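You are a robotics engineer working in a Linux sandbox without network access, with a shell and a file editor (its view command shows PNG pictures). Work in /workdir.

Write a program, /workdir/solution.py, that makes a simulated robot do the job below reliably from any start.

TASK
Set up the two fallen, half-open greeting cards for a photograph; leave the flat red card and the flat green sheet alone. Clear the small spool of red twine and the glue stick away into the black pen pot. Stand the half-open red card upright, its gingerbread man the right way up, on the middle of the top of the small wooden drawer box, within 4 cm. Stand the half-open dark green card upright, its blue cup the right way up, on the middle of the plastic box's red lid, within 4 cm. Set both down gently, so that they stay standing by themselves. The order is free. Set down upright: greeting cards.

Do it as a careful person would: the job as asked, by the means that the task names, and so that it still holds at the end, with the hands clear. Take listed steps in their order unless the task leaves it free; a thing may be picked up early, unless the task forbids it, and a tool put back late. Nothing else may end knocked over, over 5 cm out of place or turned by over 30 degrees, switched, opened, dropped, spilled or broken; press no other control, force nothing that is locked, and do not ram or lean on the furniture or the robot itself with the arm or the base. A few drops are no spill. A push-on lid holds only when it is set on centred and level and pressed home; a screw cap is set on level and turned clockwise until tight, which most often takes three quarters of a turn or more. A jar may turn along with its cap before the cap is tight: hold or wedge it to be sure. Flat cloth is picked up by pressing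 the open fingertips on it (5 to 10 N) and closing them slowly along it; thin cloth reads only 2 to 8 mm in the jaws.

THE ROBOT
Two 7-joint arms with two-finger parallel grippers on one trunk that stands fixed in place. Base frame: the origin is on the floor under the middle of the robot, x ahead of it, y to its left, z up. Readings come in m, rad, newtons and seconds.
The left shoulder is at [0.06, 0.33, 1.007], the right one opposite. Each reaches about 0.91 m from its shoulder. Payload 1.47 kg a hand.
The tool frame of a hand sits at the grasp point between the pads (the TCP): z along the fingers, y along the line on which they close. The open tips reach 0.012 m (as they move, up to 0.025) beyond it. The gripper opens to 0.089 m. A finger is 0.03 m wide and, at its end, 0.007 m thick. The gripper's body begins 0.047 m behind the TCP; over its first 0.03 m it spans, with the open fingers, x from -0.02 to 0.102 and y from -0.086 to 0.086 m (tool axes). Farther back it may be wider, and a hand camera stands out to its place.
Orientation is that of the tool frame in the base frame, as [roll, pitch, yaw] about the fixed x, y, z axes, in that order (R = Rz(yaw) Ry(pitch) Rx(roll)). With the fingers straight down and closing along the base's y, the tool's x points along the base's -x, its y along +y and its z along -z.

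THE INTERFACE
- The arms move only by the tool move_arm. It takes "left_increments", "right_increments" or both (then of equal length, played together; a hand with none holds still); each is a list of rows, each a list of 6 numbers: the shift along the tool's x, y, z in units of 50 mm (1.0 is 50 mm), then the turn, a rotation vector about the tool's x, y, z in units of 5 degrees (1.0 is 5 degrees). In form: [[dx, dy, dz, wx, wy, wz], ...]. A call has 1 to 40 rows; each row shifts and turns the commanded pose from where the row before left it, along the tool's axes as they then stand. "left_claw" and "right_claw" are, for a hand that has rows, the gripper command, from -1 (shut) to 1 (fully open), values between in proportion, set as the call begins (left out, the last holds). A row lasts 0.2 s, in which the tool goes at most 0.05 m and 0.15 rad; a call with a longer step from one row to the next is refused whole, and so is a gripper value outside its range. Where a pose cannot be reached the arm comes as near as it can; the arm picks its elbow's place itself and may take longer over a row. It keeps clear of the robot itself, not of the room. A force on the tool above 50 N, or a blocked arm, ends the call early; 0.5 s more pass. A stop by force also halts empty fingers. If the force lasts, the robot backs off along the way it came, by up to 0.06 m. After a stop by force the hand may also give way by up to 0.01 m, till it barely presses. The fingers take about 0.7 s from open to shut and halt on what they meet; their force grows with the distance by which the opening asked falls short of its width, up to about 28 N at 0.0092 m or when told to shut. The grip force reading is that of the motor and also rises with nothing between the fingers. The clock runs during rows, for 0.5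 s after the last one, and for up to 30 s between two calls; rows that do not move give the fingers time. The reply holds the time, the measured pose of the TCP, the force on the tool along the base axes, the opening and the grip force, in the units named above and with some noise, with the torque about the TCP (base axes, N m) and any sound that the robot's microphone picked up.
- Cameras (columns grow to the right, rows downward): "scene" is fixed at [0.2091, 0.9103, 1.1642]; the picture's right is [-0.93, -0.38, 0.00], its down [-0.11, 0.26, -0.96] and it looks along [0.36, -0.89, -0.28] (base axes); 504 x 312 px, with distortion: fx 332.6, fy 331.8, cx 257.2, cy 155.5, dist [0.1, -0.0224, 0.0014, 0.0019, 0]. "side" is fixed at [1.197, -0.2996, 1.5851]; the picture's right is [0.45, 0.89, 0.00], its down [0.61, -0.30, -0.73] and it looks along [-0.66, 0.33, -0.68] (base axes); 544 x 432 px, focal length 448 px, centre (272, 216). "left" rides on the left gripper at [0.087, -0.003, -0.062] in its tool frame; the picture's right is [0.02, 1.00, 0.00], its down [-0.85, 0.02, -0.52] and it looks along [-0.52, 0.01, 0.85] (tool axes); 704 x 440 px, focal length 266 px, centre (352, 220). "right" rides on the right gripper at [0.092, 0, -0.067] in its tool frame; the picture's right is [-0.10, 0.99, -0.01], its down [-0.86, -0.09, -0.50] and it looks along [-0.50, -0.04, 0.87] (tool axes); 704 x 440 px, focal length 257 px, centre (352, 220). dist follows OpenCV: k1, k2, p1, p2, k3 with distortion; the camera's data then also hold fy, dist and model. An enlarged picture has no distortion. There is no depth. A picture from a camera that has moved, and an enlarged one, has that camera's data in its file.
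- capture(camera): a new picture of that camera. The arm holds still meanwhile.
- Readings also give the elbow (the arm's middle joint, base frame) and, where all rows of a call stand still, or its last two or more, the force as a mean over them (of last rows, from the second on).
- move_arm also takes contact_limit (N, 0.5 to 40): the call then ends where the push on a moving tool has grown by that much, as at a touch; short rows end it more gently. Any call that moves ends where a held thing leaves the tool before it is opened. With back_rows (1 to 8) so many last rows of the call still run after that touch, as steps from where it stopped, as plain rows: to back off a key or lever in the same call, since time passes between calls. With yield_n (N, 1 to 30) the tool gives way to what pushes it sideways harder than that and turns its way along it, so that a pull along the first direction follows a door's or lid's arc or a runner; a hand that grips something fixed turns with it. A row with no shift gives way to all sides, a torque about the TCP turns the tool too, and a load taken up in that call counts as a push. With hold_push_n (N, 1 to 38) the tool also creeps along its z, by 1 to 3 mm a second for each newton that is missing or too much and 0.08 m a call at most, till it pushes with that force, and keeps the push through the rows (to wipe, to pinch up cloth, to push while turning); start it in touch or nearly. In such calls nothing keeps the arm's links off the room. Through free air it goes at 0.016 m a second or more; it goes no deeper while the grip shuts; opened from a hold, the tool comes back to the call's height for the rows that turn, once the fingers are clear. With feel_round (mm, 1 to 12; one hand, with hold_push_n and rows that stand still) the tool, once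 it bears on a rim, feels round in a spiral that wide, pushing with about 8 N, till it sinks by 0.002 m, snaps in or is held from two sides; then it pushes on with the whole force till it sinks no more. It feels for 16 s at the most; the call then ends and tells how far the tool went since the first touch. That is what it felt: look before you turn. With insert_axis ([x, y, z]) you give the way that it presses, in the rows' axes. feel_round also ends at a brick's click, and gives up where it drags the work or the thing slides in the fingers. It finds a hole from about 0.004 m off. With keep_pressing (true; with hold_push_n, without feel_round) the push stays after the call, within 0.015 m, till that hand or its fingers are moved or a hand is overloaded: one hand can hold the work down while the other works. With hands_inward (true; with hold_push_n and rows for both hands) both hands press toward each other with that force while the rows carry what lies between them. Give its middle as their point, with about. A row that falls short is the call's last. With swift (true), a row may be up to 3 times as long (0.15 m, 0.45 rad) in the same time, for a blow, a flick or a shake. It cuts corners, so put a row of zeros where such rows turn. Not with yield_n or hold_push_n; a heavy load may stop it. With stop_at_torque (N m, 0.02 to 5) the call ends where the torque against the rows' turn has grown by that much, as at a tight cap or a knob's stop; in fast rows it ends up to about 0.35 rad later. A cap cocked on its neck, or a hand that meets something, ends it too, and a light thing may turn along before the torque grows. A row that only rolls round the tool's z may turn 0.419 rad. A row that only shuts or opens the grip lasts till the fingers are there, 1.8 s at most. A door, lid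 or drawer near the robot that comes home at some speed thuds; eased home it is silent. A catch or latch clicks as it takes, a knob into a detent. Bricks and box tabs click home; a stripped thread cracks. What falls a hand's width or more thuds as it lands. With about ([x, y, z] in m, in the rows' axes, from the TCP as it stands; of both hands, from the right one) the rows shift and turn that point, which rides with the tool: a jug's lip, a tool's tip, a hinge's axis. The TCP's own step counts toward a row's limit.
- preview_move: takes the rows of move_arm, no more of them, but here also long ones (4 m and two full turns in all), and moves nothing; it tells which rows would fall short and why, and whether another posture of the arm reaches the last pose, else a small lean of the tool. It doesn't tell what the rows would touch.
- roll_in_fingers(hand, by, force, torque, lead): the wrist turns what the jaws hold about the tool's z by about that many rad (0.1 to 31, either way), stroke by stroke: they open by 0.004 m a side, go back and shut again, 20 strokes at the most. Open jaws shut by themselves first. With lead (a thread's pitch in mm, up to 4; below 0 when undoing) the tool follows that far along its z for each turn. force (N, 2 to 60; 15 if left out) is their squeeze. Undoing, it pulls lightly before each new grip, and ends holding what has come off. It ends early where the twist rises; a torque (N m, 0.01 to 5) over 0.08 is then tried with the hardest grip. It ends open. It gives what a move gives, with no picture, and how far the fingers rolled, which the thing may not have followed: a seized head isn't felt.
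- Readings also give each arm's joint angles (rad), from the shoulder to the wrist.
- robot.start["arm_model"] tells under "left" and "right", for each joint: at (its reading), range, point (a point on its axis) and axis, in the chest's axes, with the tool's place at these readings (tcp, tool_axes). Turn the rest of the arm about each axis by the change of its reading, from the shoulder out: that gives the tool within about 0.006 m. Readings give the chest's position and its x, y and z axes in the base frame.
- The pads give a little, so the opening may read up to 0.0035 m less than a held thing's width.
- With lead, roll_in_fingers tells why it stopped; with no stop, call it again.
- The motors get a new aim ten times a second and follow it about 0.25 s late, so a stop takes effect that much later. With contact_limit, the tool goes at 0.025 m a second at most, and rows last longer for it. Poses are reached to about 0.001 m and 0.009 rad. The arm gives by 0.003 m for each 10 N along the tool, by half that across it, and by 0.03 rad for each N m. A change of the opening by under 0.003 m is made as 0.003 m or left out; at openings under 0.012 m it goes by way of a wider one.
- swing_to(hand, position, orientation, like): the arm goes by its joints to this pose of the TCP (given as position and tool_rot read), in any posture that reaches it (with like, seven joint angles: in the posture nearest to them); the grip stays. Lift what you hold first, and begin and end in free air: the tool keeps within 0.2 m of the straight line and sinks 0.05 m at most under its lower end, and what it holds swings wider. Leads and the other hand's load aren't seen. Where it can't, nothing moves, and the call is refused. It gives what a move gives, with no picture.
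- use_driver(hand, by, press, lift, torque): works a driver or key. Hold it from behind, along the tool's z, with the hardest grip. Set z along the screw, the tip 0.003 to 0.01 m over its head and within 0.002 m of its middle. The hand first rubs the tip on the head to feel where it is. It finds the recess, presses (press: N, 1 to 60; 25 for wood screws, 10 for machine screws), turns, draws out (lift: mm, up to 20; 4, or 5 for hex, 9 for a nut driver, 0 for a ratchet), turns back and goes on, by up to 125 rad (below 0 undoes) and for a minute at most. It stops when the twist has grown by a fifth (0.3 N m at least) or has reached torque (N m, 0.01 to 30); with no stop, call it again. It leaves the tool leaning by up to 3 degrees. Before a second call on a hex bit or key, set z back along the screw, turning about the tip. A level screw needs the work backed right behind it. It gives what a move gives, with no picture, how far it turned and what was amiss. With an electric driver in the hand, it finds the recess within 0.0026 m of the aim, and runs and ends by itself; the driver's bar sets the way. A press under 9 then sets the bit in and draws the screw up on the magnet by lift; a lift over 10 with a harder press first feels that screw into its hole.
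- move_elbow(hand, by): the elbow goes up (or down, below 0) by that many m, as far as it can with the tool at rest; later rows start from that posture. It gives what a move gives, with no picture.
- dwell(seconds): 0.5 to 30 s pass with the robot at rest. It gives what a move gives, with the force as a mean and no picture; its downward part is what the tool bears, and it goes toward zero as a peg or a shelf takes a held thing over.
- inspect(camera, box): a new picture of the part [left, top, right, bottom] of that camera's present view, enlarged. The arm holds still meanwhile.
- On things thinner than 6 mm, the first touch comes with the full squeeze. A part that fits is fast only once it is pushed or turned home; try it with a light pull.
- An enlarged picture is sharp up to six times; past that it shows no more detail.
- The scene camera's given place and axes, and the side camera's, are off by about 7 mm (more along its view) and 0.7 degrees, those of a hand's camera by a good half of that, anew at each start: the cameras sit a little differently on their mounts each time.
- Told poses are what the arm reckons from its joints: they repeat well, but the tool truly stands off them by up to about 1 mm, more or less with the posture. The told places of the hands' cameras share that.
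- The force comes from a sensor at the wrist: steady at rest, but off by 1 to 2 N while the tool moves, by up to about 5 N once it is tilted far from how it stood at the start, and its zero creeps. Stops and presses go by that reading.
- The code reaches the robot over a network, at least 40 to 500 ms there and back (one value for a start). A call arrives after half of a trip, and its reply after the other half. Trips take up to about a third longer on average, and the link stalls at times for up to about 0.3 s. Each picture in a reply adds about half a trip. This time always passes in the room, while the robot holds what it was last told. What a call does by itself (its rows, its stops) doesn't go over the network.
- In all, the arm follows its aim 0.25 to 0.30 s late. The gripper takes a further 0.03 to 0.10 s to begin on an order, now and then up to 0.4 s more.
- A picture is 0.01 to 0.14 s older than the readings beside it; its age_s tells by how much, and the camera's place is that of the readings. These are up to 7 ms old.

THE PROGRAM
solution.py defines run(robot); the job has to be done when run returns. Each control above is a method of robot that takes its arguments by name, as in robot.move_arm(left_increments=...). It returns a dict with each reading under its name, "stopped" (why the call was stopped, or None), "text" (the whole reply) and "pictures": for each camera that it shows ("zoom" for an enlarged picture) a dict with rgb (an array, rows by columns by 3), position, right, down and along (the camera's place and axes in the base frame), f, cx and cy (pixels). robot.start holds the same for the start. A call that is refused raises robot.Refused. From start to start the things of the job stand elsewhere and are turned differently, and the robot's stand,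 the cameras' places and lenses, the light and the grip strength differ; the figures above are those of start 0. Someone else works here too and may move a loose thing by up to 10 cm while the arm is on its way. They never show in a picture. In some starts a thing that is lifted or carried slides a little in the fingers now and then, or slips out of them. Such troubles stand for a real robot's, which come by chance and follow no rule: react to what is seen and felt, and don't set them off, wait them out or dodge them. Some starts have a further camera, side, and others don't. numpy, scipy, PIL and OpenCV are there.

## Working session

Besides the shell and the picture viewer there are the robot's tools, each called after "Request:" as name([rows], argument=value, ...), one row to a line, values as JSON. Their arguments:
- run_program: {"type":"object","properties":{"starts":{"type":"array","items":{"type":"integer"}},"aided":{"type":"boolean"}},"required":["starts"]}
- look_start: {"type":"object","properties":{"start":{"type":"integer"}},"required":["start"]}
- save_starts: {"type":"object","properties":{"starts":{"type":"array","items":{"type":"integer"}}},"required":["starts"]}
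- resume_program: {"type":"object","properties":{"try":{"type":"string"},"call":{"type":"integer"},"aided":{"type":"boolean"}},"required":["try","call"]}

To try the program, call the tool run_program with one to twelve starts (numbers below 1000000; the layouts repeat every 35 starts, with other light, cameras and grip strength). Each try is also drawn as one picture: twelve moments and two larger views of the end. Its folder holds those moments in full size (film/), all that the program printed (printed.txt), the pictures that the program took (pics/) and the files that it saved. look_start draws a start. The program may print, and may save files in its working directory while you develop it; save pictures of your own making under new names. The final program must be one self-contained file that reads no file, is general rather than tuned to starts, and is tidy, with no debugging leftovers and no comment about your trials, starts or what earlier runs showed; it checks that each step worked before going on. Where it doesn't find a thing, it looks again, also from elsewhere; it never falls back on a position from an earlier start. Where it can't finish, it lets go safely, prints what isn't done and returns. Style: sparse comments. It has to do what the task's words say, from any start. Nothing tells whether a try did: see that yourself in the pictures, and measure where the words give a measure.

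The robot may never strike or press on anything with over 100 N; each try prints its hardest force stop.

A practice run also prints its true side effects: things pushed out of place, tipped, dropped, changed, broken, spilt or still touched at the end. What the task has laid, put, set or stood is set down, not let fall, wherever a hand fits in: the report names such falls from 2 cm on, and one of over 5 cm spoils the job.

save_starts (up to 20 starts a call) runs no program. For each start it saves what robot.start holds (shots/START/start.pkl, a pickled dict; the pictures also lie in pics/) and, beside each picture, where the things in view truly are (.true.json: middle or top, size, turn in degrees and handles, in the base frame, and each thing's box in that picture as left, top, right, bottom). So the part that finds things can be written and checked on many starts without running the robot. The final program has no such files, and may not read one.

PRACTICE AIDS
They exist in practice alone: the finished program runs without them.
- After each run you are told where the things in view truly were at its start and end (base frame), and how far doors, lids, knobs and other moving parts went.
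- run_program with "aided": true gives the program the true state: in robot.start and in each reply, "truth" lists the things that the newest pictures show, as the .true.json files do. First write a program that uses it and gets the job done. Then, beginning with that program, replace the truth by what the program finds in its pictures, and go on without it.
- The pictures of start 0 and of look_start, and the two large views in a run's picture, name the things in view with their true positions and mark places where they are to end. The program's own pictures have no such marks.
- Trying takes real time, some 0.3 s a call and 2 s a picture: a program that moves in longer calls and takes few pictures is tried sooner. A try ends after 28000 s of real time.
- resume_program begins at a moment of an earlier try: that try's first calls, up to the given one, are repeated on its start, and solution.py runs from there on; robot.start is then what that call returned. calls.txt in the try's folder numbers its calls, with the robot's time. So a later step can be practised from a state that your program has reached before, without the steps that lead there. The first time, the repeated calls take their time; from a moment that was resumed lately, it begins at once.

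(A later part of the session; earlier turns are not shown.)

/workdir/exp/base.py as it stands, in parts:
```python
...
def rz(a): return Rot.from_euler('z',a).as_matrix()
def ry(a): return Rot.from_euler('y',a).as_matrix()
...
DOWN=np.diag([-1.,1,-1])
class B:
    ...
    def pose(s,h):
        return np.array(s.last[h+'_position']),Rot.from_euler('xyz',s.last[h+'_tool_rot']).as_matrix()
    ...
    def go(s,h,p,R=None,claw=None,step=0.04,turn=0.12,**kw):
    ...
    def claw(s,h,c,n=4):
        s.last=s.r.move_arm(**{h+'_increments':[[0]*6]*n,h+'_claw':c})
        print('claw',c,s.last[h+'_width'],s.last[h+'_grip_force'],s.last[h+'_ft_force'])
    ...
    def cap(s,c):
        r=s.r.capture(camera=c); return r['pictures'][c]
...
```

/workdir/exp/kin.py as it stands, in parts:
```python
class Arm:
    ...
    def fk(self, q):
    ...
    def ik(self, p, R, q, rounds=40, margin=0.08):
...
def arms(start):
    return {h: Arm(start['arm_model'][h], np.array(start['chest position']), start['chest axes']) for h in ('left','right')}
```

Request:
resume_program(try="006_start0", call=30, aided=true)

```text
start 0: the program ran to its end; ended at 56 s after 17 calls; force stops 6, the hardest at 81 N; side effects: none; picture: runs/007_start0/film.png
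truly, at the start (base frame, m): twine spool middle [0.63, 0.205, 0.78], turned -84.0 degrees; pen pot middle [0.744, 0.196, 0.819], turned 53.0 degrees; glue stick middle [0.493, 0.501, 0.812], turned 122.0 degrees; gingerbread greeting card middle [0.522, 0.16, 0.792], turned -61.0 degrees; small drawer box middle [0.804, -0.01, 0.828], turned -80.0 degrees; cocoa thank-you card middle [0.577, -0.283, 0.792], turned -59.0 degrees; lid middle [0.579, -0.023, 0.823], turned -89.0 degrees; scrap box middle [0.579, -0.023, 0.794], turned -89.0 degrees
truly, at the end (base frame, m): twine spool middle [0.63, 0.205, 0.78], turned -84.0 degrees; pen pot middle [0.744, 0.196, 0.819], turned 53.0 degrees; glue stick middle [0.493, 0.501, 0.812], turned 122.0 degrees; gingerbread greeting card middle [0.48, 0.203, 0.792], turned -63.0 degrees; small drawer box middle [0.804, -0.01, 0.828], turned -80.0 degrees; cocoa thank-you card middle [0.593, -0.032, 0.902], turned -105.0 degrees; lid middle [0.579, -0.023, 0.823], turned -89.0 degrees; scrap box middle [0.579, -0.023, 0.794], turned -89.0 degrees; foam drawer middle [0.778, 0.08, 0.788], slid to 0.0 (shut 0.0, open 0.095); buttons drawer middle [0.778, 0.08, 0.849], slid to 0.0 (shut 0.0, open 0.095); gems drawer middle [0.795, -0.012, 0.788], slid to 0.0 (shut 0.0, open 0.095); bells drawer middle [0.795, -0.012, 0.849], slid to 0.0 (shut 0.0, open 0.095); ink pad middle [0.674, -0.233, 0.791], turned -84.0 degrees; ink pad lid middle [0.674, -0.233, 0.795], turned -84.0 degrees; ink pad lid middle [0.674, -0.233, 0.777], turned -84.0 degrees; ink pad middle [0.674, -0.233, 0.772], turned -84.0 degrees
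truly, parts that move: twine drawer slides from 0 (shut) to 95 (open) mm: 0 at the start, 0 to 0 on the way, 0 at the end; spare drawer slides from 0 (shut) to 95 (open) mm: 0 at the start, 0 to 0 on the way, 0 at the end; gems drawer slides from 0 (shut) to 95 (open) mm: 0 at the start, 0 to 0 on the way, 0 at the end; bells drawer slides from 0 (shut) to 95 (open) mm: 0 at the start, 0 to 0 on the way, 0 at the end; buttons drawer slides from 0 (shut) to 95 (open) mm: 0 at the start, 0 to 0 on the way, 0 at the end; foam drawer slides from 0 (shut) to 95 (open) mm: 0 at the start, 0 to 0 on the way, 0 at the end
7642],
       [ 0.34477587, -0.8491954 , -0.39999597]]))
go right [0.474 0.059 0.812] err [ 0.0002  0.0005 -0.0002] 0.0 None [0.7 2.2 2.3] 0.0239 0.0 [0.552, 0.44, 0.005, 2.251, 2.183, 0.857, -1.559] [] 45.5
   T [0.48, 0.203, 0.792] -63.0 90
go right [0.474 0.059 0.788] err [0.0014 0.0007 0.0113] 2.26 None [-3.5 -0.2 22.8] 0.0223 0.1 [0.565, 0.468, 0.003, 2.232, 2.201, 0.82, -1.583] [] 46.9
   T [0.48, 0.203, 0.792] -63.0 90
go right [0.474 0.059 0.762] err [ 0.003  -0.0004  0.0362] 3.61 stopped in row 1 (right hand): the force on the tool passed its limit at 63 N (the readings are from after the stop); the commanded pose is now the measured one [0.8 2.4 3.1] 0.0239 0.0 [0.576, 0.461, 0.003, 2.229, 2.211, 0.787, -1.587] [] 48.3
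   T [0.48, 0.203, 0.792] -63.0 90
go right [0.474 0.059 0.738] err [ 0.0051 -0.0017  0.0584] 4.46 stopped in row 2 (right hand): the force on the tool passed its limit at 81 N (the readings are from after the stop); the commanded pose is now the measured one [-1.7  0.7  7.1] 0.0205 0.1 [0.579, 0.464, 0.002, 2.225, 2.224, 0.773, -1.6] [] 49.7
   T [0.48, 0.203, 0.792] -63.0 90
go right [0.474 0.059 0.712] err [ 0.0077 -0.0012  0.0826] 5.23 stopped in row 3 (right hand): the force on the tool passed its limit at 71 N (the readings are from after the stop); the commanded pose is now the measured one [-2.8  0.7  8.3] 0.0177 0.1 [0.583, 0.469, 0.002, 2.22, 2.25, 0.766, -1.628] [] 51.1
   T [0.48, 0.203, 0.792] -63.0 90
go right [0.474 0.059 0.688] err [ 0.0104 -0.0033  0.1066] 5.93 stopped in row 2 (right hand): the force on the tool passed its limit at 61 N (the readings are from after the stop); the commanded pose is now the measured one [0.7 2.2 4. ] 0.0152 0.2 [0.583, 0.473, -0.002, 2.218, 2.262, 0.766, -1.648] [] 52.5
   T [0.48, 0.203, 0.792] -63.0 90
go right [0.474 0.059 0.662] err [ 0.0127 -0.0052  0.1302] 6.79 stopped in row 3 (right hand): the force on the tool passed its limit at 62 N (the readings are from after the stop); the commanded pose is now the measured one [0.1 1.9 2.8] 0.012 0.1 [0.586, 0.473, -0.003, 2.215, 2.274, 0.75, -1.655] [] 53.9
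   T [0.48, 0.203, 0.792] -63.0 90
go right [0.474 0.059 0.638] err [ 0.0147 -0.0069  0.154 ] 7.37 stopped in row 2 (right hand): the force on the tool passed its limit at 64 N (the readings are from after the stop); the commanded pose is now the measured one [-1.6  1.   5.9] 0.0092 0.0 [0.588, 0.475, -0.005, 2.213, 2.286, 0.744, -1.667] [] 55.3
   T [0.48, 0.203, 0.792] -63.0 90
```

Request:
resume_program(try="006_start0", call=29, aided=true)

```text
start 0: the program ran to its end; ended at 54 s after 17 calls; force stops 0; side effects: none; picture: runs/008_start0/film.png
truly, at the start (base frame, m): twine spool middle [0.63, 0.205, 0.78], turned -84.0 degrees; pen pot middle [0.744, 0.196, 0.819], turned 53.0 degrees; glue stick middle [0.493, 0.501, 0.812], turned 122.0 degrees; gingerbread greeting card middle [0.522, 0.16, 0.792], turned -61.0 degrees; small drawer box middle [0.804, -0.01, 0.828], turned -80.0 degrees; cocoa thank-you card middle [0.577, -0.283, 0.792], turned -59.0 degrees; lid middle [0.579, -0.023, 0.823], turned -89.0 degrees; scrap box middle [0.579, -0.023, 0.794], turned -89.0 degrees
truly, at the end (base frame, m): twine spool middle [0.63, 0.205, 0.78], turned -84.0 degrees; pen pot middle [0.744, 0.196, 0.819], turned 53.0 degrees; glue stick middle [0.493, 0.501, 0.812], turned 122.0 degrees; gingerbread greeting card middle [0.48, 0.203, 0.792], turned -63.0 degrees; small drawer box middle [0.804, -0.01, 0.828], turned -80.0 degrees; cocoa thank-you card middle [0.592, -0.032, 0.902], turned -105.0 degrees; lid middle [0.579, -0.023, 0.823], turned -89.0 degrees; scrap box middle [0.579, -0.023, 0.794], turned -89.0 degrees; buttons drawer middle [0.778, 0.08, 0.849], slid to 0.0 (shut 0.0, open 0.095); foam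 drawer middle [0.778, 0.08, 0.788], slid to 0.0 (shut 0.0, open 0.095); bells drawer middle [0.795, -0.012, 0.849], slid to 0.0 (shut 0.0, open 0.095); gems drawer middle [0.795, -0.012, 0.788], slid to 0.0 (shut 0.0, open 0.095); ink pad lid middle [0.674, -0.233, 0.795], turned -84.0 degrees; ink pad middle [0.674, -0.233, 0.791], turned -84.0 degrees; ink pad lid middle [0.674, -0.233, 0.777], turned -84.0 degrees; ink pad middle [0.674, -0.233, 0.772], turned -84.0 degrees
truly, parts that move: twine drawer slides from 0 (shut) to 95 (open) mm: 0 at the start, 0 to 0 on the way, 0 at the end; spare drawer slides from 0 (shut) to 95 (open) mm: 0 at the start, 0 to 0 on the way, 0 at the end; gems drawer slides from 0 (shut) to 95 (open) mm: 0 at the start, 0 to 0 on the way, 0 at the end; bells drawer slides from 0 (shut) to 95 (open) mm: 0 at the start, 0 to 0 on the way, 0 at the end; buttons drawer slides from 0 (shut) to 95 (open) mm: 0 at the start, 0 to 0 on the way, 0 at the end; foam drawer slides from 0 (shut) to 95 (open) mm: 0 at the start, 0 to 0 on the way, 0 at the end
dict_keys(['stopped', 'text', 'time_s', 'left_position', 'left_tool_rot', 'left_ft_force', 'left_moment', 'left_width', 'left_grip_force', 'left_joint angles', 'left_elbow', 'right_position', 'right_tool_rot', 'right_ft_force', 'right_moment', 'right_width', 'right_grip_force', 'right_joint angles', 'right_elbow', "right joints allow a turn about the tool's z of", 'chest position', 'chest axes', 'truth', 'pictures', 'arm_model'])
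   T [0.522, 0.16, 0.792] -61.0 90
(array([0.4737, 0.0587, 1.0391]), array([[ 0.93531092,  0.24895112,  0.25142955],
       [-0.11277917, -0.4637794 ,  0.87874315],
       [ 0.33537193, -0.85025408, -0.40570144]]))
go right [0.474 0.059 1.014] err [0.     0.0003 0.    ] 0.11 None [0.9 1.9 2.1] 0.0239 0.0 [0.532, -0.037, 0.077, 2.272, 1.777, 0.632, -0.944] [] 43.4
   T [0.522, 0.16, 0.792] -61.0 90
go right [0.474 0.059 0.989] err [ 0.0002 -0.0005  0.    ] 0.23 None [0.8 1.9 1.9] 0.0239 0.1 [0.529, 0.007, 0.075, 2.285, 1.847, 0.646, -1.04] [] 44.6
   T [0.522, 0.16, 0.792] -61.0 90
go right [0.474 0.059 0.964] err [0.     0.0006 0.0003] 0.36 None [0.8 2.2 2.3] 0.0239 0.1 [0.525, 0.058, 0.077, 2.292, 1.913, 0.663, -1.131] [] 45.9
   T [0.522, 0.16, 0.792] -61.0 90
go right [0.474 0.059 0.939] err [ 0.0003 -0.0004  0.0002] 0.24 None [0.7 2.2 2.1] 0.0239 0.0 [0.52, 0.112, 0.073, 2.293, 1.958, 0.682, -1.197] [] 47.3
   T [0.522, 0.16, 0.792] -61.0 90
go right [0.474 0.059 0.914] err [ 0.      0.     -0.0004] 0.24 None [0.9 2.1 2. ] 0.0239 0.0 [0.517, 0.169, 0.073, 2.293, 2.016, 0.705, -1.279] [] 48.6
   T [0.522, 0.16, 0.792] -61.0 90
go right [0.474 0.059 0.889] err [-0.0006  0.0002  0.    ] 0.14 None [0.8 2.1 2.1] 0.0239 0.2 [0.513, 0.23, 0.07, 2.292, 2.07, 0.738, -1.363] [] 50.1
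   T [0.522, 0.16, 0.792] -61.0 90
go right [0.474 0.059 0.864] err [-0.0011 -0.0002  0.0002] 0.16 None [0.8 2.1 2. ] 0.0239 0.0 [0.51, 0.293, 0.066, 2.285, 2.11, 0.768, -1.431] [] 52.2
   T [0.522, 0.16, 0.792] -61.0 90
go right [0.474 0.059 0.839] err [ 0.0006 -0.0001  0.0002] 0.11 None [0.7 2.  2. ] 0.0239 0.0 [0.555, 0.361, 0.009, 2.271, 2.15, 0.813, -1.487] [] 53.4
   T [0.48, 0.203, 0.792] -63.0 90
```

```bash
cd /workdir; cat > exp/e5.py <<'E'
Z=np.array([0,0,1.])
def opening(w): return w/0.0888*2-1
def get(robot,n,cams=('left','side')):
    for c in cams:
      for t in robot.capture(camera=c)['truth']:
        if t['name']==n: print('   T',t); return t
def run(robot):
    b=B(robot); A=arms(robot.start)
    T={t['name']:t for t in robot.start['truth']}
    b.go('right',[0.35,-0.35,1.15],DOWN)
    R=rz(-0.3)@DOWN
    P=np.array(T['pen pot']['centre']); P[2]=T['pen pot']['foot_top_z'][1]
    for n,hold in(('twine spool',0.008),('glue stick',0.012)):
        t=T[n]
        for k in range(2):
            G=np.array([*t['centre'][:2],t['foot_top_z'][1]+0.0235-hold])
            if k==0: b.go('left',G+[0,0,0.12],R,claw=opening(0.05))
            b.go('left',G+[0,0,0.03],R)
            t=get(robot,n)
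        b.go('left',G,R,step=0.01)
        b.claw('left',-1,5); get(robot,n)
        b.go('left',G+[0,0,0.2],R)
        get(robot,n)
        off=R[:,0]*(-0.01 if n=='twine spool' else 0.018)
        b.go('left',P+off+[0,0,0.14],R)
        get(robot,'pen pot')
        b.go('left',P+off+[0,0,0.04],R,step=0.02)
        get(robot,n)
        b.go('left',P+off+[0,0,-0.04],R,step=0.004,contact_limit=2)
        get(robot,n); get(robot,'pen pot')
        w=b.last['left_width']
        b.go('left',b.pose('left')[0]+[0,0,0.002],R)
        b.claw('left',opening(w+0.007),5)
        get(robot,n)
        b.go('left',P+off+[0,0,0.1],R,step=0.02)
        get(robot,n); get(robot,'pen pot')
        b.go('left',P+[0.03,0,0.16],R@ry(0.3))
        b.cap('left')
E
cat exp/base.py exp/kin.py exp/e5.py > solution.py
```

```text
(no output)
```

Request:
run_program(starts=[0], aided=true)

```text
start 0: the program ran to its end; ended at 57 s after 51 calls; force stops 0; side effects: none; picture: runs/009_start0/film.png
truly, at the start (base frame, m): twine spool middle [0.63, 0.205, 0.78], turned -84.0 degrees; pen pot middle [0.744, 0.196, 0.819], turned 53.0 degrees; glue stick middle [0.493, 0.501, 0.812], turned 122.0 degrees; gingerbread greeting card middle [0.522, 0.16, 0.792], turned -61.0 degrees; small drawer box middle [0.804, -0.01, 0.828], turned -80.0 degrees; cocoa thank-you card middle [0.577, -0.283, 0.792], turned -59.0 degrees; lid middle [0.579, -0.023, 0.823], turned -89.0 degrees; scrap box middle [0.579, -0.023, 0.794], turned -89.0 degrees
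truly, at the end (base frame, m): twine spool middle [0.725, 0.215, 0.79], turned -128.0 degrees; pen pot middle [0.732, 0.202, 0.819], turned 48.0 degrees; glue stick middle [0.713, 0.2, 0.849], turned 112.0 degrees; gingerbread greeting card middle [0.522, 0.16, 0.792], turned -61.0 degrees; small drawer box middle [0.804, -0.01, 0.828], turned -80.0 degrees; cocoa thank-you card middle [0.577, -0.283, 0.792], turned -59.0 degrees; lid middle [0.579, -0.023, 0.823], turned -89.0 degrees; buttons drawer middle [0.778, 0.08, 0.849], slid to 0.0 (shut 0.0, open 0.095); foam drawer middle [0.778, 0.08, 0.788], slid to 0.0 (shut 0.0, open 0.095); bells drawer middle [0.795, -0.012, 0.849], slid to 0.0 (shut 0.0, open 0.095); pull tab middle [0.792, 0.389, 0.772], slid to 0.0 (shut 0.0, open 0.012); ink blending tool middle [0.932, 0.106, 0.805], turned -84.0 degrees; gems drawer middle [0.795, -0.012, 0.788], slid to 0.0 (shut 0.0, open 0.095); blending foam middle [0.932, 0.106, 0.768], slid to -0.0 (shut 0.0, open 0.005); yellow tape runner middle [0.96, 0.249, 0.778], turned -84.0 degrees; scrap box middle [0.579, -0.023, 0.794], turned -89.0 degrees
truly, parts that move: buttons drawer slides from 0 (shut) to 95 (open) mm: 0 at the start, 0 to 0 on the way, 0 at the end; foam drawer slides from 0 (shut) to 95 (open) mm: 0 at the start, 0 to 0 on the way, 0 at the end; bells drawer slides from 0 (shut) to 95 (open) mm: 0 at the start, 0 to 0 on the way, 0 at the end; pull tab slides from 0 (shut) to 12 (open) mm: 0 at the start, 0 to 0 on the way, 0 at the end; gems drawer slides from 0 (shut) to 95 (open) mm: 0 at the start, 0 to 0 on the way, 0 at the end; blending foam slides from 0 (shut) to 5 (open) mm: -0 at the start, -0 to -0 on the way, -0 at the end; twine drawer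 slides from 0 (shut) to 95 (open) mm: 0 at the start, 0 to 0 on the way, 0 at the end; front of the card base turns from 0 (shut) to 178 (open) degrees: -0 at the start, -0 to -0 on the way, -0 at the end
': 1, 'foot_top_z': [0.764, 0.861]}
go left [0.493 0.501 1.072] err [-0.0006  0.0007  0.0002] 0.27 None [-0.1  0.  -0.2] 0.0248 28.0 [1.642, -1.185, -1.04, 1.691, -1.073, 2.0, -3.033] [] 43.5
   T {'name': 'glue stick', 'centre': [0.492, 0.501, 1.012], 'size': [0.025, 0.024, 0.097], 'yaw': 122.0, 'tilt': 0, 'foot_top_z': [0.963, 1.061]}
go left [0.727 0.201 1.008] err [-0.0051  0.0068 -0.0005] 0.12 None [ 0.2  0.  -0.3] 0.0248 28.0 [3.065, -1.148, -1.669, 0.466, -1.29, 1.904, -3.026] [] 46.8
   T {'name': 'pen pot', 'centre': [0.748, 0.194, 0.819], 'size': [0.08, 0.08, 0.098], 'yaw': 50.0, 'tilt': 0, 'foot_top_z': [0.77, 0.868]}
go left [0.727 0.201 0.908] err [ 0.0002 -0.0004  0.0046] 0.19 None [-0.3 -0.2  5.9] 0.0248 27.9 [2.819, -1.267, -1.637, 0.904, -1.288, 1.705, -2.85] [] 48.8
   T {'name': 'glue stick', 'centre': [0.721, 0.204, 0.854], 'size': [0.025, 0.024, 0.097], 'yaw': 119.0, 'tilt': 9, 'foot_top_z': [0.803, 0.904]}
go left [0.727 0.201 0.828] err [ 0.0008 -0.      0.0844] 0.25 stopped in row 2 (left hand): the force on the tool changed by as much as was asked; the commanded pose now lies on the row's line, as far along as the tool got [0.2 0.  1. ] 0.0248 27.6 [2.822, -1.267, -1.639, 0.897, -1.288, 1.705, -2.854] [] 50.3
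   T {'name': 'glue stick', 'centre': [0.721, 0.204, 0.854], 'size': [0.025, 0.024, 0.097], 'yaw': 119.0, 'tilt': 9, 'foot_top_z': [0.803, 0.904]}
   T {'name': 'pen pot', 'centre': [0.732, 0.202, 0.819], 'size': [0.08, 0.08, 0.098], 'yaw': 48.0, 'tilt': 0, 'foot_top_z': [0.77, 0.868]}
go left [0.728 0.201 0.914] err [-0.0003  0.0006  0.    ] 0.4 None [ 0.2  0.3 -0.9] 0.0248 27.8 [2.833, -1.262, -1.644, 0.883, -1.288, 1.716, -2.857] [] 51.8
claw -0.28378378378378377 0.0315 0.1 [0.3, -0.1, -0.2]
   T {'name': 'glue stick', 'centre': [0.711, 0.204, 0.852], 'size': [0.025, 0.024, 0.097], 'yaw': 108.0, 'tilt': 4, 'foot_top_z': [0.803, 0.902]}
go left [0.727 0.201 0.968] err [-0.0002  0.0007  0.0006] 0.4 None [ 0.3  0.5 -0.1] 0.0315 0.1 [2.927, -1.196, -1.639, 0.705, -1.269, 1.806, -2.925] [] 55.5
   T {'name': 'glue stick', 'centre': [0.713, 0.2, 0.849], 'size': [0.025, 0.024, 0.097], 'yaw': 112.0, 'tilt': 18, 'foot_top_z': [0.798, 0.901]}
   T {'name': 'pen pot', 'centre': [0.732, 0.202, 0.819], 'size': [0.08, 0.08, 0.098], 'yaw': 48.0, 'tilt': 0, 'foot_top_z': [0.77, 0.868]}
go left [0.774 0.196 1.028] err [-0.045   0.0039 -0.0563] 16.27 None [ 0.  -0.3 -0.4] 0.0315 0.1 [3.054, -1.199, -1.681, 0.51, -1.292, 1.855, -3.0] [] 57.1
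```

```bash
cd /workdir; d=$(ls -d runs/* | tail -1); ls $d/pics | grep png | tr '\n' ' '; cut -c1-360 $d/printed.txt
```

```text
000_left.png 000_right.png 000_scene.png 000_side.png 005_left.png 007_left.png 011_left.png 013_left.png 015_left.png 018_left.png 020_left.png 021_left.png 025_left.png 027_left.png 028_left.png 031_left.png 035_left.png 037_left.png 041_left.png 043_left.png 046_left.png 048_left.png 050_left.png 051_left.png 055_left.png 057_left.png 058_left.png 061_left.png go right [ 0.35 -0.35  1.15] err [-0.0005 -0.0001  0.0002] 0.13 None [-0.2  0.1  0.1] 0.0888 0.0 [0.553, -0.651, -0.374, 2.028, -0.225, 1.726, -2.927] [] 2.4
go left [0.63  0.205 0.932] err [ 0.     -0.0007 -0.0013] 0.29 None [0.1 0.4 0.3] 0.0499 0.1 [2.435, -1.114, -1.573, 1.522, -1.117, 1.595, -2.62] [] 6.2
go left [0.63  0.205 0.842] err [-0.0002 -0.0002  0.001 ] 0.45 None [-0.1 -0.2  0.1] 0.0499 0.1 [2.412, -1.216, -1.679, 1.628, -1.215, 1.447, -2.59] [] 7.5
   T {'name': 'twine spool', 'centre': [0.63, 0.205, 0.78], 'size': [0.032, 0.032, 0.032], 'yaw': -84.0, 'tilt': 0, 'foot_top_z': [0.764, 0.796]}
go left [0.63  0.205 0.842] err [ 0.0002  0.0004 -0.0003] 0.44 None [ 0.1  0.  -0.2] 0.0499 0.1 [2.414, -1.211, -1.684, 1.632, -1.222, 1.447, -2.576] [] 8.8
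   T {'name': 'twine spool', 'centre': [0.63, 0.205, 0.78], 'size': [0.032, 0.032, 0.032], 'yaw': -84.0, 'tilt': 0, 'foot_top_z': [0.764, 0.796]}
go left [0.63  0.205 0.812] err [-0.0005  0.      0.0001] 0.47 None [-0.2  0.  -0.1] 0.0499 0.0 [2.414, -1.25, -1.723, 1.649, -1.255, 1.4, -2.578] [] 10.5
claw -1 0.0315 28.2 [0.1, 0.1, 0.2]
   T {'name': 'twine spool', 'centre': [0.63, 0.205, 0.78], 'size': [0.032, 0.032, 0.032], 'yaw': -84.0, 'tilt': 0, 'foot_top_z': [0.764, 0.796]}
go left [0.63  0.205 1.012] err [ 0.001   0.     -0.0009] 0.29 None [ 0.3  0.3 -0.5] 0.0315 28.1 [2.499, -1.016, -1.52, 1.342, -1.037, 1.735, -2.677] [] 14.6
   T {'name': 'twine spool', 'centre': [0.632, 0.204, 0.979], 'size': [0.032, 0.032, 0.032], 'yaw': -83.0, 'tilt': 0, 'foot_top_z': [0.963, 0.995]}
go left [0.754 0.193 1.008] err [-0.0344  0.0026  0.0004] 0.23 None [ 0.   0.1 -0.3] 0.0315 28.0 [3.077, -1.122, -1.777, 0.482, -1.176, 1.874, -3.014] [] 16.3
   T {'name': 'pen pot', 'centre': [0.744, 0.196, 0.819], 'size': [0.08, 0.08, 0.098], 'yaw': 53.0, 'tilt': 0, 'foot_top_z': [0.77, 0.868]}
go left [0.754 0.193 0.908] err [-0.001   0.0007  0.0007] 0.47 None [0.4 0.3 0.5] 0.0315 27.7 [3.077, -1.278, -1.81, 0.501, -1.227, 1.71, -3.011] [] 18.6
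   T {'name': 'twine spool', 'centre': [0.753, 0.193, 0.876], 'size': [0.032, 0.032, 0.032], 'yaw': -83.0, 'tilt': 1, 'foot_top_z': [0.86, 0.892]}
go left [0.754 0.193 0.828] err [0.0008 0.001  0.0247] 0.26 stopped in row 17 (left hand): the force on the tool changed by as much as was asked; the commanded pose now lies on the row's line, as far along as the tool got [0.4 0.2 0.8] 0.0315 27.7 [2.958, -1.4, -1.621, 0.695, -1.424, 1.667, -2.925] [] 22.9
   T {'name': 'twine spool', 'centre': [0.755, 0.194, 0.821], 'size': [0.032, 0.032, 0.032], 'yaw': -84.0, 'tilt': 0, 'foot_top_z': [0.805, 0.837]}
   T {'name': 'pen pot', 'centre': [0.744, 0.196, 0.819], 'size': [0.08, 0.08, 0.098], 'yaw': 53.0, 'tilt': 0, 'foot_top_z': [0.77, 0.868]}
go left [0.754 0.194 0.855] err [-0.0006  0.      0.0001] 0.4 None [-0.3 -0.4  0. ] 0.0315 27.4 [2.974, -1.398, -1.621, 0.663, -1.419, 1.679, -2.939] [] 24.5
claw -0.13288288288288297 0.0384 0.1 [0.0, 0.1, 0.2]
   T {'name': 'twine spool', 'centre': [0.738, 0.207, 0.79], 'size': [0.032, 0.032, 0.032], 'yaw': -132.0, 'tilt': 90, 'foot_top_z': [0.768, 0.813]}
go left [0.754 0.193 0.968] err [-0.0016  0.0004 -0.0658] 0.48 None [-0.1  0.4 -0.1] 0.0384 0.0 [3.037, -1.33, -1.616, 0.555, -1.405, 1.747, -2.988] [] 28.3
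   T {'name': 'twine spool', 'centre': [0.738, 0.206, 0.79], 'size': [0.032, 0.032, 0.032], 'yaw': -132.0, 'tilt': 90, 'foot_top_z': [0.768, 0.813]}
   T {'name': 'pen pot', 'centre': [0.748, 0.194, 0.819], 'size': [0.08, 0.08, 0.098], 'yaw': 50.0, 'tilt': 0, 'foot_top_z': [0.77, 0.868]}
go left [0.774 0.196 1.028] err [-0.0221 -0.0025 -0.1251] 17.48 None [ 0.  -0.2 -0.4] 0.0384 0.1 [3.04, -1.33, -1.616, 0.55, -1.405, 1.747, -2.99] [] 29.8
go left [0.493 0.501 0.992] err [ 0.0002 -0.0009  0.0012] 0.52 None [-0.2  0.   0.4] 0.0504 0.1 [1.588, -1.311, -1.127, 1.881, -1.168, 1.901, -2.988] [] 34.0
go left [0.493 0.501 0.902] err [-0.0003  0.0006  0.0007] 0.17 None [ 0.  -0.1  0.3] 0.0504 0.2 [1.52, -1.443, -1.267, 2.047, -1.312, 1.775, -2.967] [] 36.1
   T {'name': 'glue stick', 'centre': [0.493, 0.501, 0.812], 'size': [0.025, 0.024, 0.097], 'yaw': 122.0, 'tilt': 0, 'foot_top_z': [0.764, 0.861]}
go left [0.493 0.501 0.902] err [-0.0001 -0.0004 -0.0006] 0.17 None [0.2 0.1 0.2] 0.0504 0.1 [1.522, -1.443, -1.269, 2.049, -1.312, 1.773, -2.965] [] 37.4
   T {'name': 'glue stick', 'centre': [0.493, 0.501, 0.812], 'size': [0.025, 0.024, 0.097], 'yaw': 122.0, 'tilt': 0, 'foot_top_z': [0.764, 0.861]}
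go left [0.493 0.501 0.872] err [-0.0004  0.0003  0.0006] 0.17 None [0.1 0.2 0.4] 0.0504 0.0 [1.504, -1.47, -1.328, 2.082, -1.36, 1.728, -2.964] [] 39.0
claw -1 0.0248 27.7 [-0.1, 0.0, 0.2]
   T {'name': 'glue stick', 'centre': [0.493, 0.501, 0.813], 'size': [0.025, 0.024, 0.097], 'yaw': 122.0, 'tilt': 1, 'foot_top_z': [0.764, 0.861]}
go left [0.493 0.501 1.072] err [-0.0006  0.0007  0.0002] 0.27 None [-0.1  0.  -0.2] 0.0248 28.0 [1.642, -1.185, -1.04, 1.691, -1.073, 2.0, -3.033] [] 43.5
   T {'name': 'glue stick', 'centre': [0.492, 0.501, 1.012], 'size': [0.025, 0.024, 0.097], 'yaw': 122.0, 'tilt': 0, 'foot_top_z': [0.963, 1.061]}
go left [0.727 0.201 1.008] err [-0.0051  0.0068 -0.0005] 0.12 None [ 0.2  0.  -0.3] 0.0248 28.0 [3.065, -1.148, -1.669, 0.466, -1.29, 1.904, -3.026] [] 46.8
   T {'name': 'pen pot', 'centre': [0.748, 0.194, 0.819], 'size': [0.08, 0.08, 0.098], 'yaw': 50.0, 'tilt': 0, 'foot_top_z': [0.77, 0.868]}
go left [0.727 0.201 0.908] err [ 0.0002 -0.0004  0.0046] 0.19 None [-0.3 -0.2  5.9] 0.0248 27.9 [2.819, -1.267, -1.637, 0.904, -1.288, 1.705, -2.85] [] 48.8
   T {'name': 'glue stick', 'centre': [0.721, 0.204, 0.854], 'size': [0.025, 0.024, 0.097], 'yaw': 119.0, 'tilt': 9, 'foot_top_z': [0.803, 0.904]}
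go left [0.727 0.201 0.828] err [ 0.0008 -0.      0.0844] 0.25 stopped in row 2 (left hand): the force on the tool changed by as much as was asked; the commanded pose now lies on the row's line, as far along as the tool got [0.2 0.  1. ] 0.0248 27.6 [2.822, -1.267, -1.639, 0.897, -1.288, 1.705, -2.854] [] 50.3
   T {'name': 'glue stick', 'centre': [0.721, 0.204, 0.854], 'size': [0.025, 0.024, 0.097], 'yaw': 119.0, 'tilt': 9, 'foot_top_z': [0.803, 0.904]}
   T {'name': 'pen pot', 'centre': [0.732, 0.202, 0.819], 'size': [0.08, 0.08, 0.098], 'yaw': 48.0, 'tilt': 0, 'foot_top_z': [0.77, 0.868]}
go left [0.728 0.201 0.914] err [-0.0003  0.0006  0.    ] 0.4 None [ 0.2  0.3 -0.9] 0.0248 27.8 [2.833, -1.262, -1.644, 0.883, -1.288, 1.716, -2.857] [] 51.8
claw -0.28378378378378377 0.0315 0.1 [0.3, -0.1, -0.2]
   T {'name': 'glue stick', 'centre': [0.711, 0.204, 0.852], 'size': [0.025, 0.024, 0.097], 'yaw': 108.0, 'tilt': 4, 'foot_top_z': [0.803, 0.902]}
go left [0.727 0.201 0.968] err [-0.0002  0.0007  0.0006] 0.4 None [ 0.3  0.5 -0.1] 0.0315 0.1 [2.927, -1.196, -1.639, 0.705, -1.269, 1.806, -2.925] [] 55.5
   T {'name': 'glue stick', 'centre': [0.713, 0.2, 0.849], 'size': [0.025, 0.024, 0.097], 'yaw': 112.0, 'tilt': 18, 'foot_top_z': [0.798, 0.901]}
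   T {'name': 'pen pot', 'centre': [0.732, 0.202, 0.819], 'size': [0.08, 0.08, 0.098], 'yaw': 48.0, 'tilt': 0, 'foot_top_z': [0.77, 0.868]}
go left [0.774 0.196 1.028] err [-0.045   0.0039 -0.0563] 16.27 None [ 0.  -0.3 -0.4] 0.0315 0.1 [3.054, -1.199, -1.681, 0.51, -1.292, 1.855, -3.0] [] 57.1
```

```bash
cd /workdir; cat > t3.py <<'E'
import pickle,re,ast
exec(open('exp/base.py').read());exec(open('exp/kin.py').read())
np.set_printoptions(precision=2,suppress=True,linewidth=200)
st=pickle.load(open('shots/0/start.pkl','rb')); A=arms(st)
for run in('006','009'):
  q={h:np.array(st[h+'_joint angles']) for h in A}
  for l in open(f'runs/{run}_start0/printed.txt'):
    m=re.match(r'go (\w+) \[([^\]]*)\] err \[([^\]]*)\].*(\[[^\[\]]*\]) \[\] ',l)
    if not m: continue
    h=m[1]; q1=np.array(ast.literal_eval(m[4])); a=A[h]
    tp=np.array(m[2].split(),float)+np.array(m[3].split(),float)
    p0,R0=[x[0] for x in a.fk(q[h])[:2]]; p1,R1=[x[0] for x in a.fk(q1)[:2]]
    w=Rot.from_matrix(R0.T@R1).as_rotvec(); qq=q[h]
    for t in np.linspace(0,1,30): qq,e=a.ik(p0+(p1-p0)*t,R0@Rot.from_rotvec(w*t).as_matrix(),qq,3,0.0)
    print(h,q1,qq[0]-q1,'fk err mm',(p1-tp)*1000)
    q[h]=q1
E
python3 t3.py
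```

```text
right [ 0.24 -0.27 -0.23  1.78 -0.06  1.62 -1.56] [ 0. -0. -0. -0. -0.  0.  0.] fk err mm [ 0.36  0.04 -0.32]
right [-0.09  0.21 -0.55  1.92  1.1   1.72 -1.05] [ 0.01  0.   -0.01 -0.    0.    0.   -0.  ] fk err mm [ 0.73 -0.33 -0.41]
right [-0.14  0.6  -0.49  1.99  1.25  1.6  -1.45] [-0.01 -0.    0.01  0.   -0.   -0.    0.  ] fk err mm [ 0.57 -0.87 -0.4 ]
right [-0.07  0.59 -0.44  2.04  1.32  1.5  -1.45] [ 0.01  0.   -0.01 -0.    0.    0.   -0.  ] fk err mm [0.73 0.53 0.18]
right [-0.04  0.17 -0.48  2.02  1.14  1.59 -1.05] [ 0.03  0.   -0.03 -0.    0.    0.   -0.  ] fk err mm [0.59 0.06 0.09]
right [ 0.35  0.51 -0.3   1.39  0.99  1.56  1.17] [-0.02 -0.    0.03  0.   -0.01 -0.01  0.01] fk err mm [ 0.61 -0.63 -0.73]
right [ 0.36  0.55 -0.28  1.47  1.    1.48  1.08] [ 0.01  0.   -0.01 -0.    0.    0.   -0.  ] fk err mm [ 0.66 -0.31  0.23]
right [ 0.36  0.56 -0.28  1.48  1.    1.46  1.07] [ 0.  0. -0. -0.  0.  0. -0.] fk err mm [ 0.21  0.16 -0.31]
right [ 0.27  0.56 -0.3   1.37  0.97  1.59  1.1 ] [ 0.01  0.   -0.01 -0.    0.    0.   -0.  ] fk err mm [-0.08 -0.16  0.88]
right [ 0.13  0.64 -0.26  0.91  1.    1.89  1.35] [ 0.01  0.   -0.02 -0.    0.01  0.   -0.  ] fk err mm [-0.25  0.13 -0.1 ]
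right [-0.03  0.89 -0.1   0.4   0.85  2.27  0.89] [ 0.02 -0.02 -0.07  0.04  0.04 -0.   -0.03] fk err mm [ 0.38 -0.12 -0.06]
right [ 0.53 -0.08  0.08  2.26  1.7   0.62 -0.85] [ 0.04  0.   -0.04 -0.   -0.   -0.   -0.  ] fk err mm [-0.42 -0.02  0.5 ]
right [ 0.56  0.37  0.01  2.27  2.15  0.82 -1.5 ] [-0.04  0.    0.04 -0.   -0.   -0.01 -0.01] fk err mm [ 0.12 -0.69 -0.16]
right [ 0.61  0.5   0.04  2.12  2.21  0.76 -1.51] [ 0. -0. -0.  0.  0.  0.  0.] fk err mm [-0.16 -0.62 -0.75]
right [ 0.6   0.07  0.08  2.14  1.79  0.57 -0.93] [ 0.01 -0.   -0.01  0.    0.    0.    0.  ] fk err mm [ 0.   -0.35 -0.52]
right [ 0.35  0.72 -0.26  0.99  0.99  1.01  1.91] [ 0.01  0.   -0.03 -0.    0.02  0.01 -0.  ] fk err mm [ 0.51 -0.28 -0.68]
right [ 0.35  0.73 -0.23  1.12  1.04  0.91  1.79] [ 0.01  0.   -0.01 -0.    0.01  0.   -0.  ] fk err mm [ 0.5  -0.36  0.08]
right [ 0.35  0.73 -0.22  1.16  1.06  0.88  1.76] [ 0.  0. -0. -0.  0.  0. -0.] fk err mm [ 0.36 -0.12 -0.15]
right [ 0.35  0.6  -0.29  1.27  1.07  0.96  1.72] [-0.03 -0.01  0.05  0.   -0.03 -0.02  0.01] fk err mm [ 0.6  -1.18 -0.89]
right [ 0.28  0.55 -0.32  1.03  0.96  1.2   1.94] [ 0.01  0.   -0.02 -0.    0.01  0.   -0.  ] fk err mm [ 1.09 -1.33 -0.75]
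right [ 0.55 -0.65 -0.37  2.03 -0.23  1.73 -2.93] [-0.01  0.    0.    0.    0.   -0.   -0.  ] fk err mm [-0.1  -0.02  0.47]
left [ 2.44 -1.11 -1.57  1.52 -1.12  1.59 -2.62] [-2.66  1.58  2.12  0.08  0.85 -0.44 -0.43] fk err mm [ 0.12  0.02 -0.99]
left [ 2.41 -1.22 -1.68  1.63 -1.22  1.45 -2.59] [-0.   -0.01  0.01 -0.   -0.01  0.01  0.  ] fk err mm [ 0.39  0.12 -1.27]
left [ 2.41 -1.21 -1.68  1.63 -1.22  1.45 -2.58] [ 0.  0. -0.  0.  0. -0. -0.] fk err mm [-0.03  0.55 -1.08]
left [ 2.41 -1.25 -1.72  1.65 -1.25  1.4  -2.58] [-0. -0.  0. -0. -0.  0.  0.] fk err mm [ 0.18  0.33 -1.13]
left [ 2.5  -1.02 -1.52  1.34 -1.04  1.74 -2.68] [-0.  0. -0.  0.  0. -0. -0.] fk err mm [ 0.6   0.06 -0.21]
left [ 3.08 -1.12 -1.78  0.48 -1.18  1.87 -3.01] [-0.02  0.    0.01  0.02 -0.   -0.    0.01] fk err mm [-0.2   0.27 -0.14]
left [ 3.08 -1.28 -1.81  0.5  -1.23  1.71 -3.01] [-0.02  0.    0.01  0.04 -0.01 -0.01  0.01] fk err mm [0.26 0.46 0.06]
left [ 2.96 -1.4  -1.62  0.69 -1.42  1.67 -2.92] [ 0.01  0.06 -0.18  0.01  0.18 -0.06 -0.01] fk err mm [-0.22 -0.63  0.07]
left [ 2.97 -1.4  -1.62  0.66 -1.42  1.68 -2.94] [-0. -0.  0.  0. -0.  0.  0.] fk err mm [ 0.86  0.23 -0.22]
left [ 3.04 -1.33 -1.62  0.56 -1.41  1.75 -2.99] [-0. -0.  0.  0. -0.  0.  0.] fk err mm [-0.15  0.05 -0.06]
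left [ 3.04 -1.33 -1.62  0.55 -1.41  1.75 -2.99] [-0.  0. -0.  0.  0. -0.  0.] fk err mm [ 0.55 -0.37 -0.48]
left [ 1.59 -1.31 -1.13  1.88 -1.17  1.9  -2.99] [ 0.   -0.01  0.01 -0.   -0.01  0.01  0.  ] fk err mm [0.42 0.14 0.62]
left [ 1.52 -1.44 -1.27  2.05 -1.31  1.77 -2.97] [-0.  0. -0.  0.  0. -0. -0.] fk err mm [0.03 0.24 0.12]
left [ 1.52 -1.44 -1.27  2.05 -1.31  1.77 -2.96] [ 0. -0.  0. -0. -0.  0.  0.] fk err mm [ 0.09 -0.41  0.52]
left [ 1.5  -1.47 -1.33  2.08 -1.36  1.73 -2.96] [ 0.   -0.01  0.   -0.   -0.    0.01  0.  ] fk err mm [0.34 0.69 0.2 ]
left [ 1.64 -1.19 -1.04  1.69 -1.07  2.   -3.03] [-0.  0. -0.  0.  0. -0. -0.] fk err mm [ 0.11 -0.46  0.51]
left [ 3.06 -1.15 -1.67  0.47 -1.29  1.9  -3.03] [-0.03  0.    0.02  0.04 -0.   -0.01  0.02] fk err mm [0.28 0.7  0.38]
left [ 2.82 -1.27 -1.64  0.9  -1.29  1.71 -2.85] [-0. -0.  0. -0. -0.  0.  0.] fk err mm [-0.09  0.18 -0.42]
left [ 2.82 -1.27 -1.64  0.9  -1.29  1.71 -2.85] [-0. -0.  0. -0. -0.  0.  0.] fk err mm [ 0.26  0.58 -0.12]
left [ 2.83 -1.26 -1.64  0.88 -1.29  1.72 -2.86] [-0. -0.  0. -0. -0.  0.  0.] fk err mm [-0.22  0.17  0.34]
left [ 2.93 -1.2  -1.64  0.7  -1.27  1.81 -2.92] [-0. -0.  0.  0. -0.  0.  0.] fk err mm [ 0.57  0.46 -0.63]
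left [ 3.05 -1.2  -1.68  0.51 -1.29  1.85 -3.  ] [-0.  0.  0.  0.  0. -0.  0.] fk err mm [0.91 0.88 0.6 ]
```

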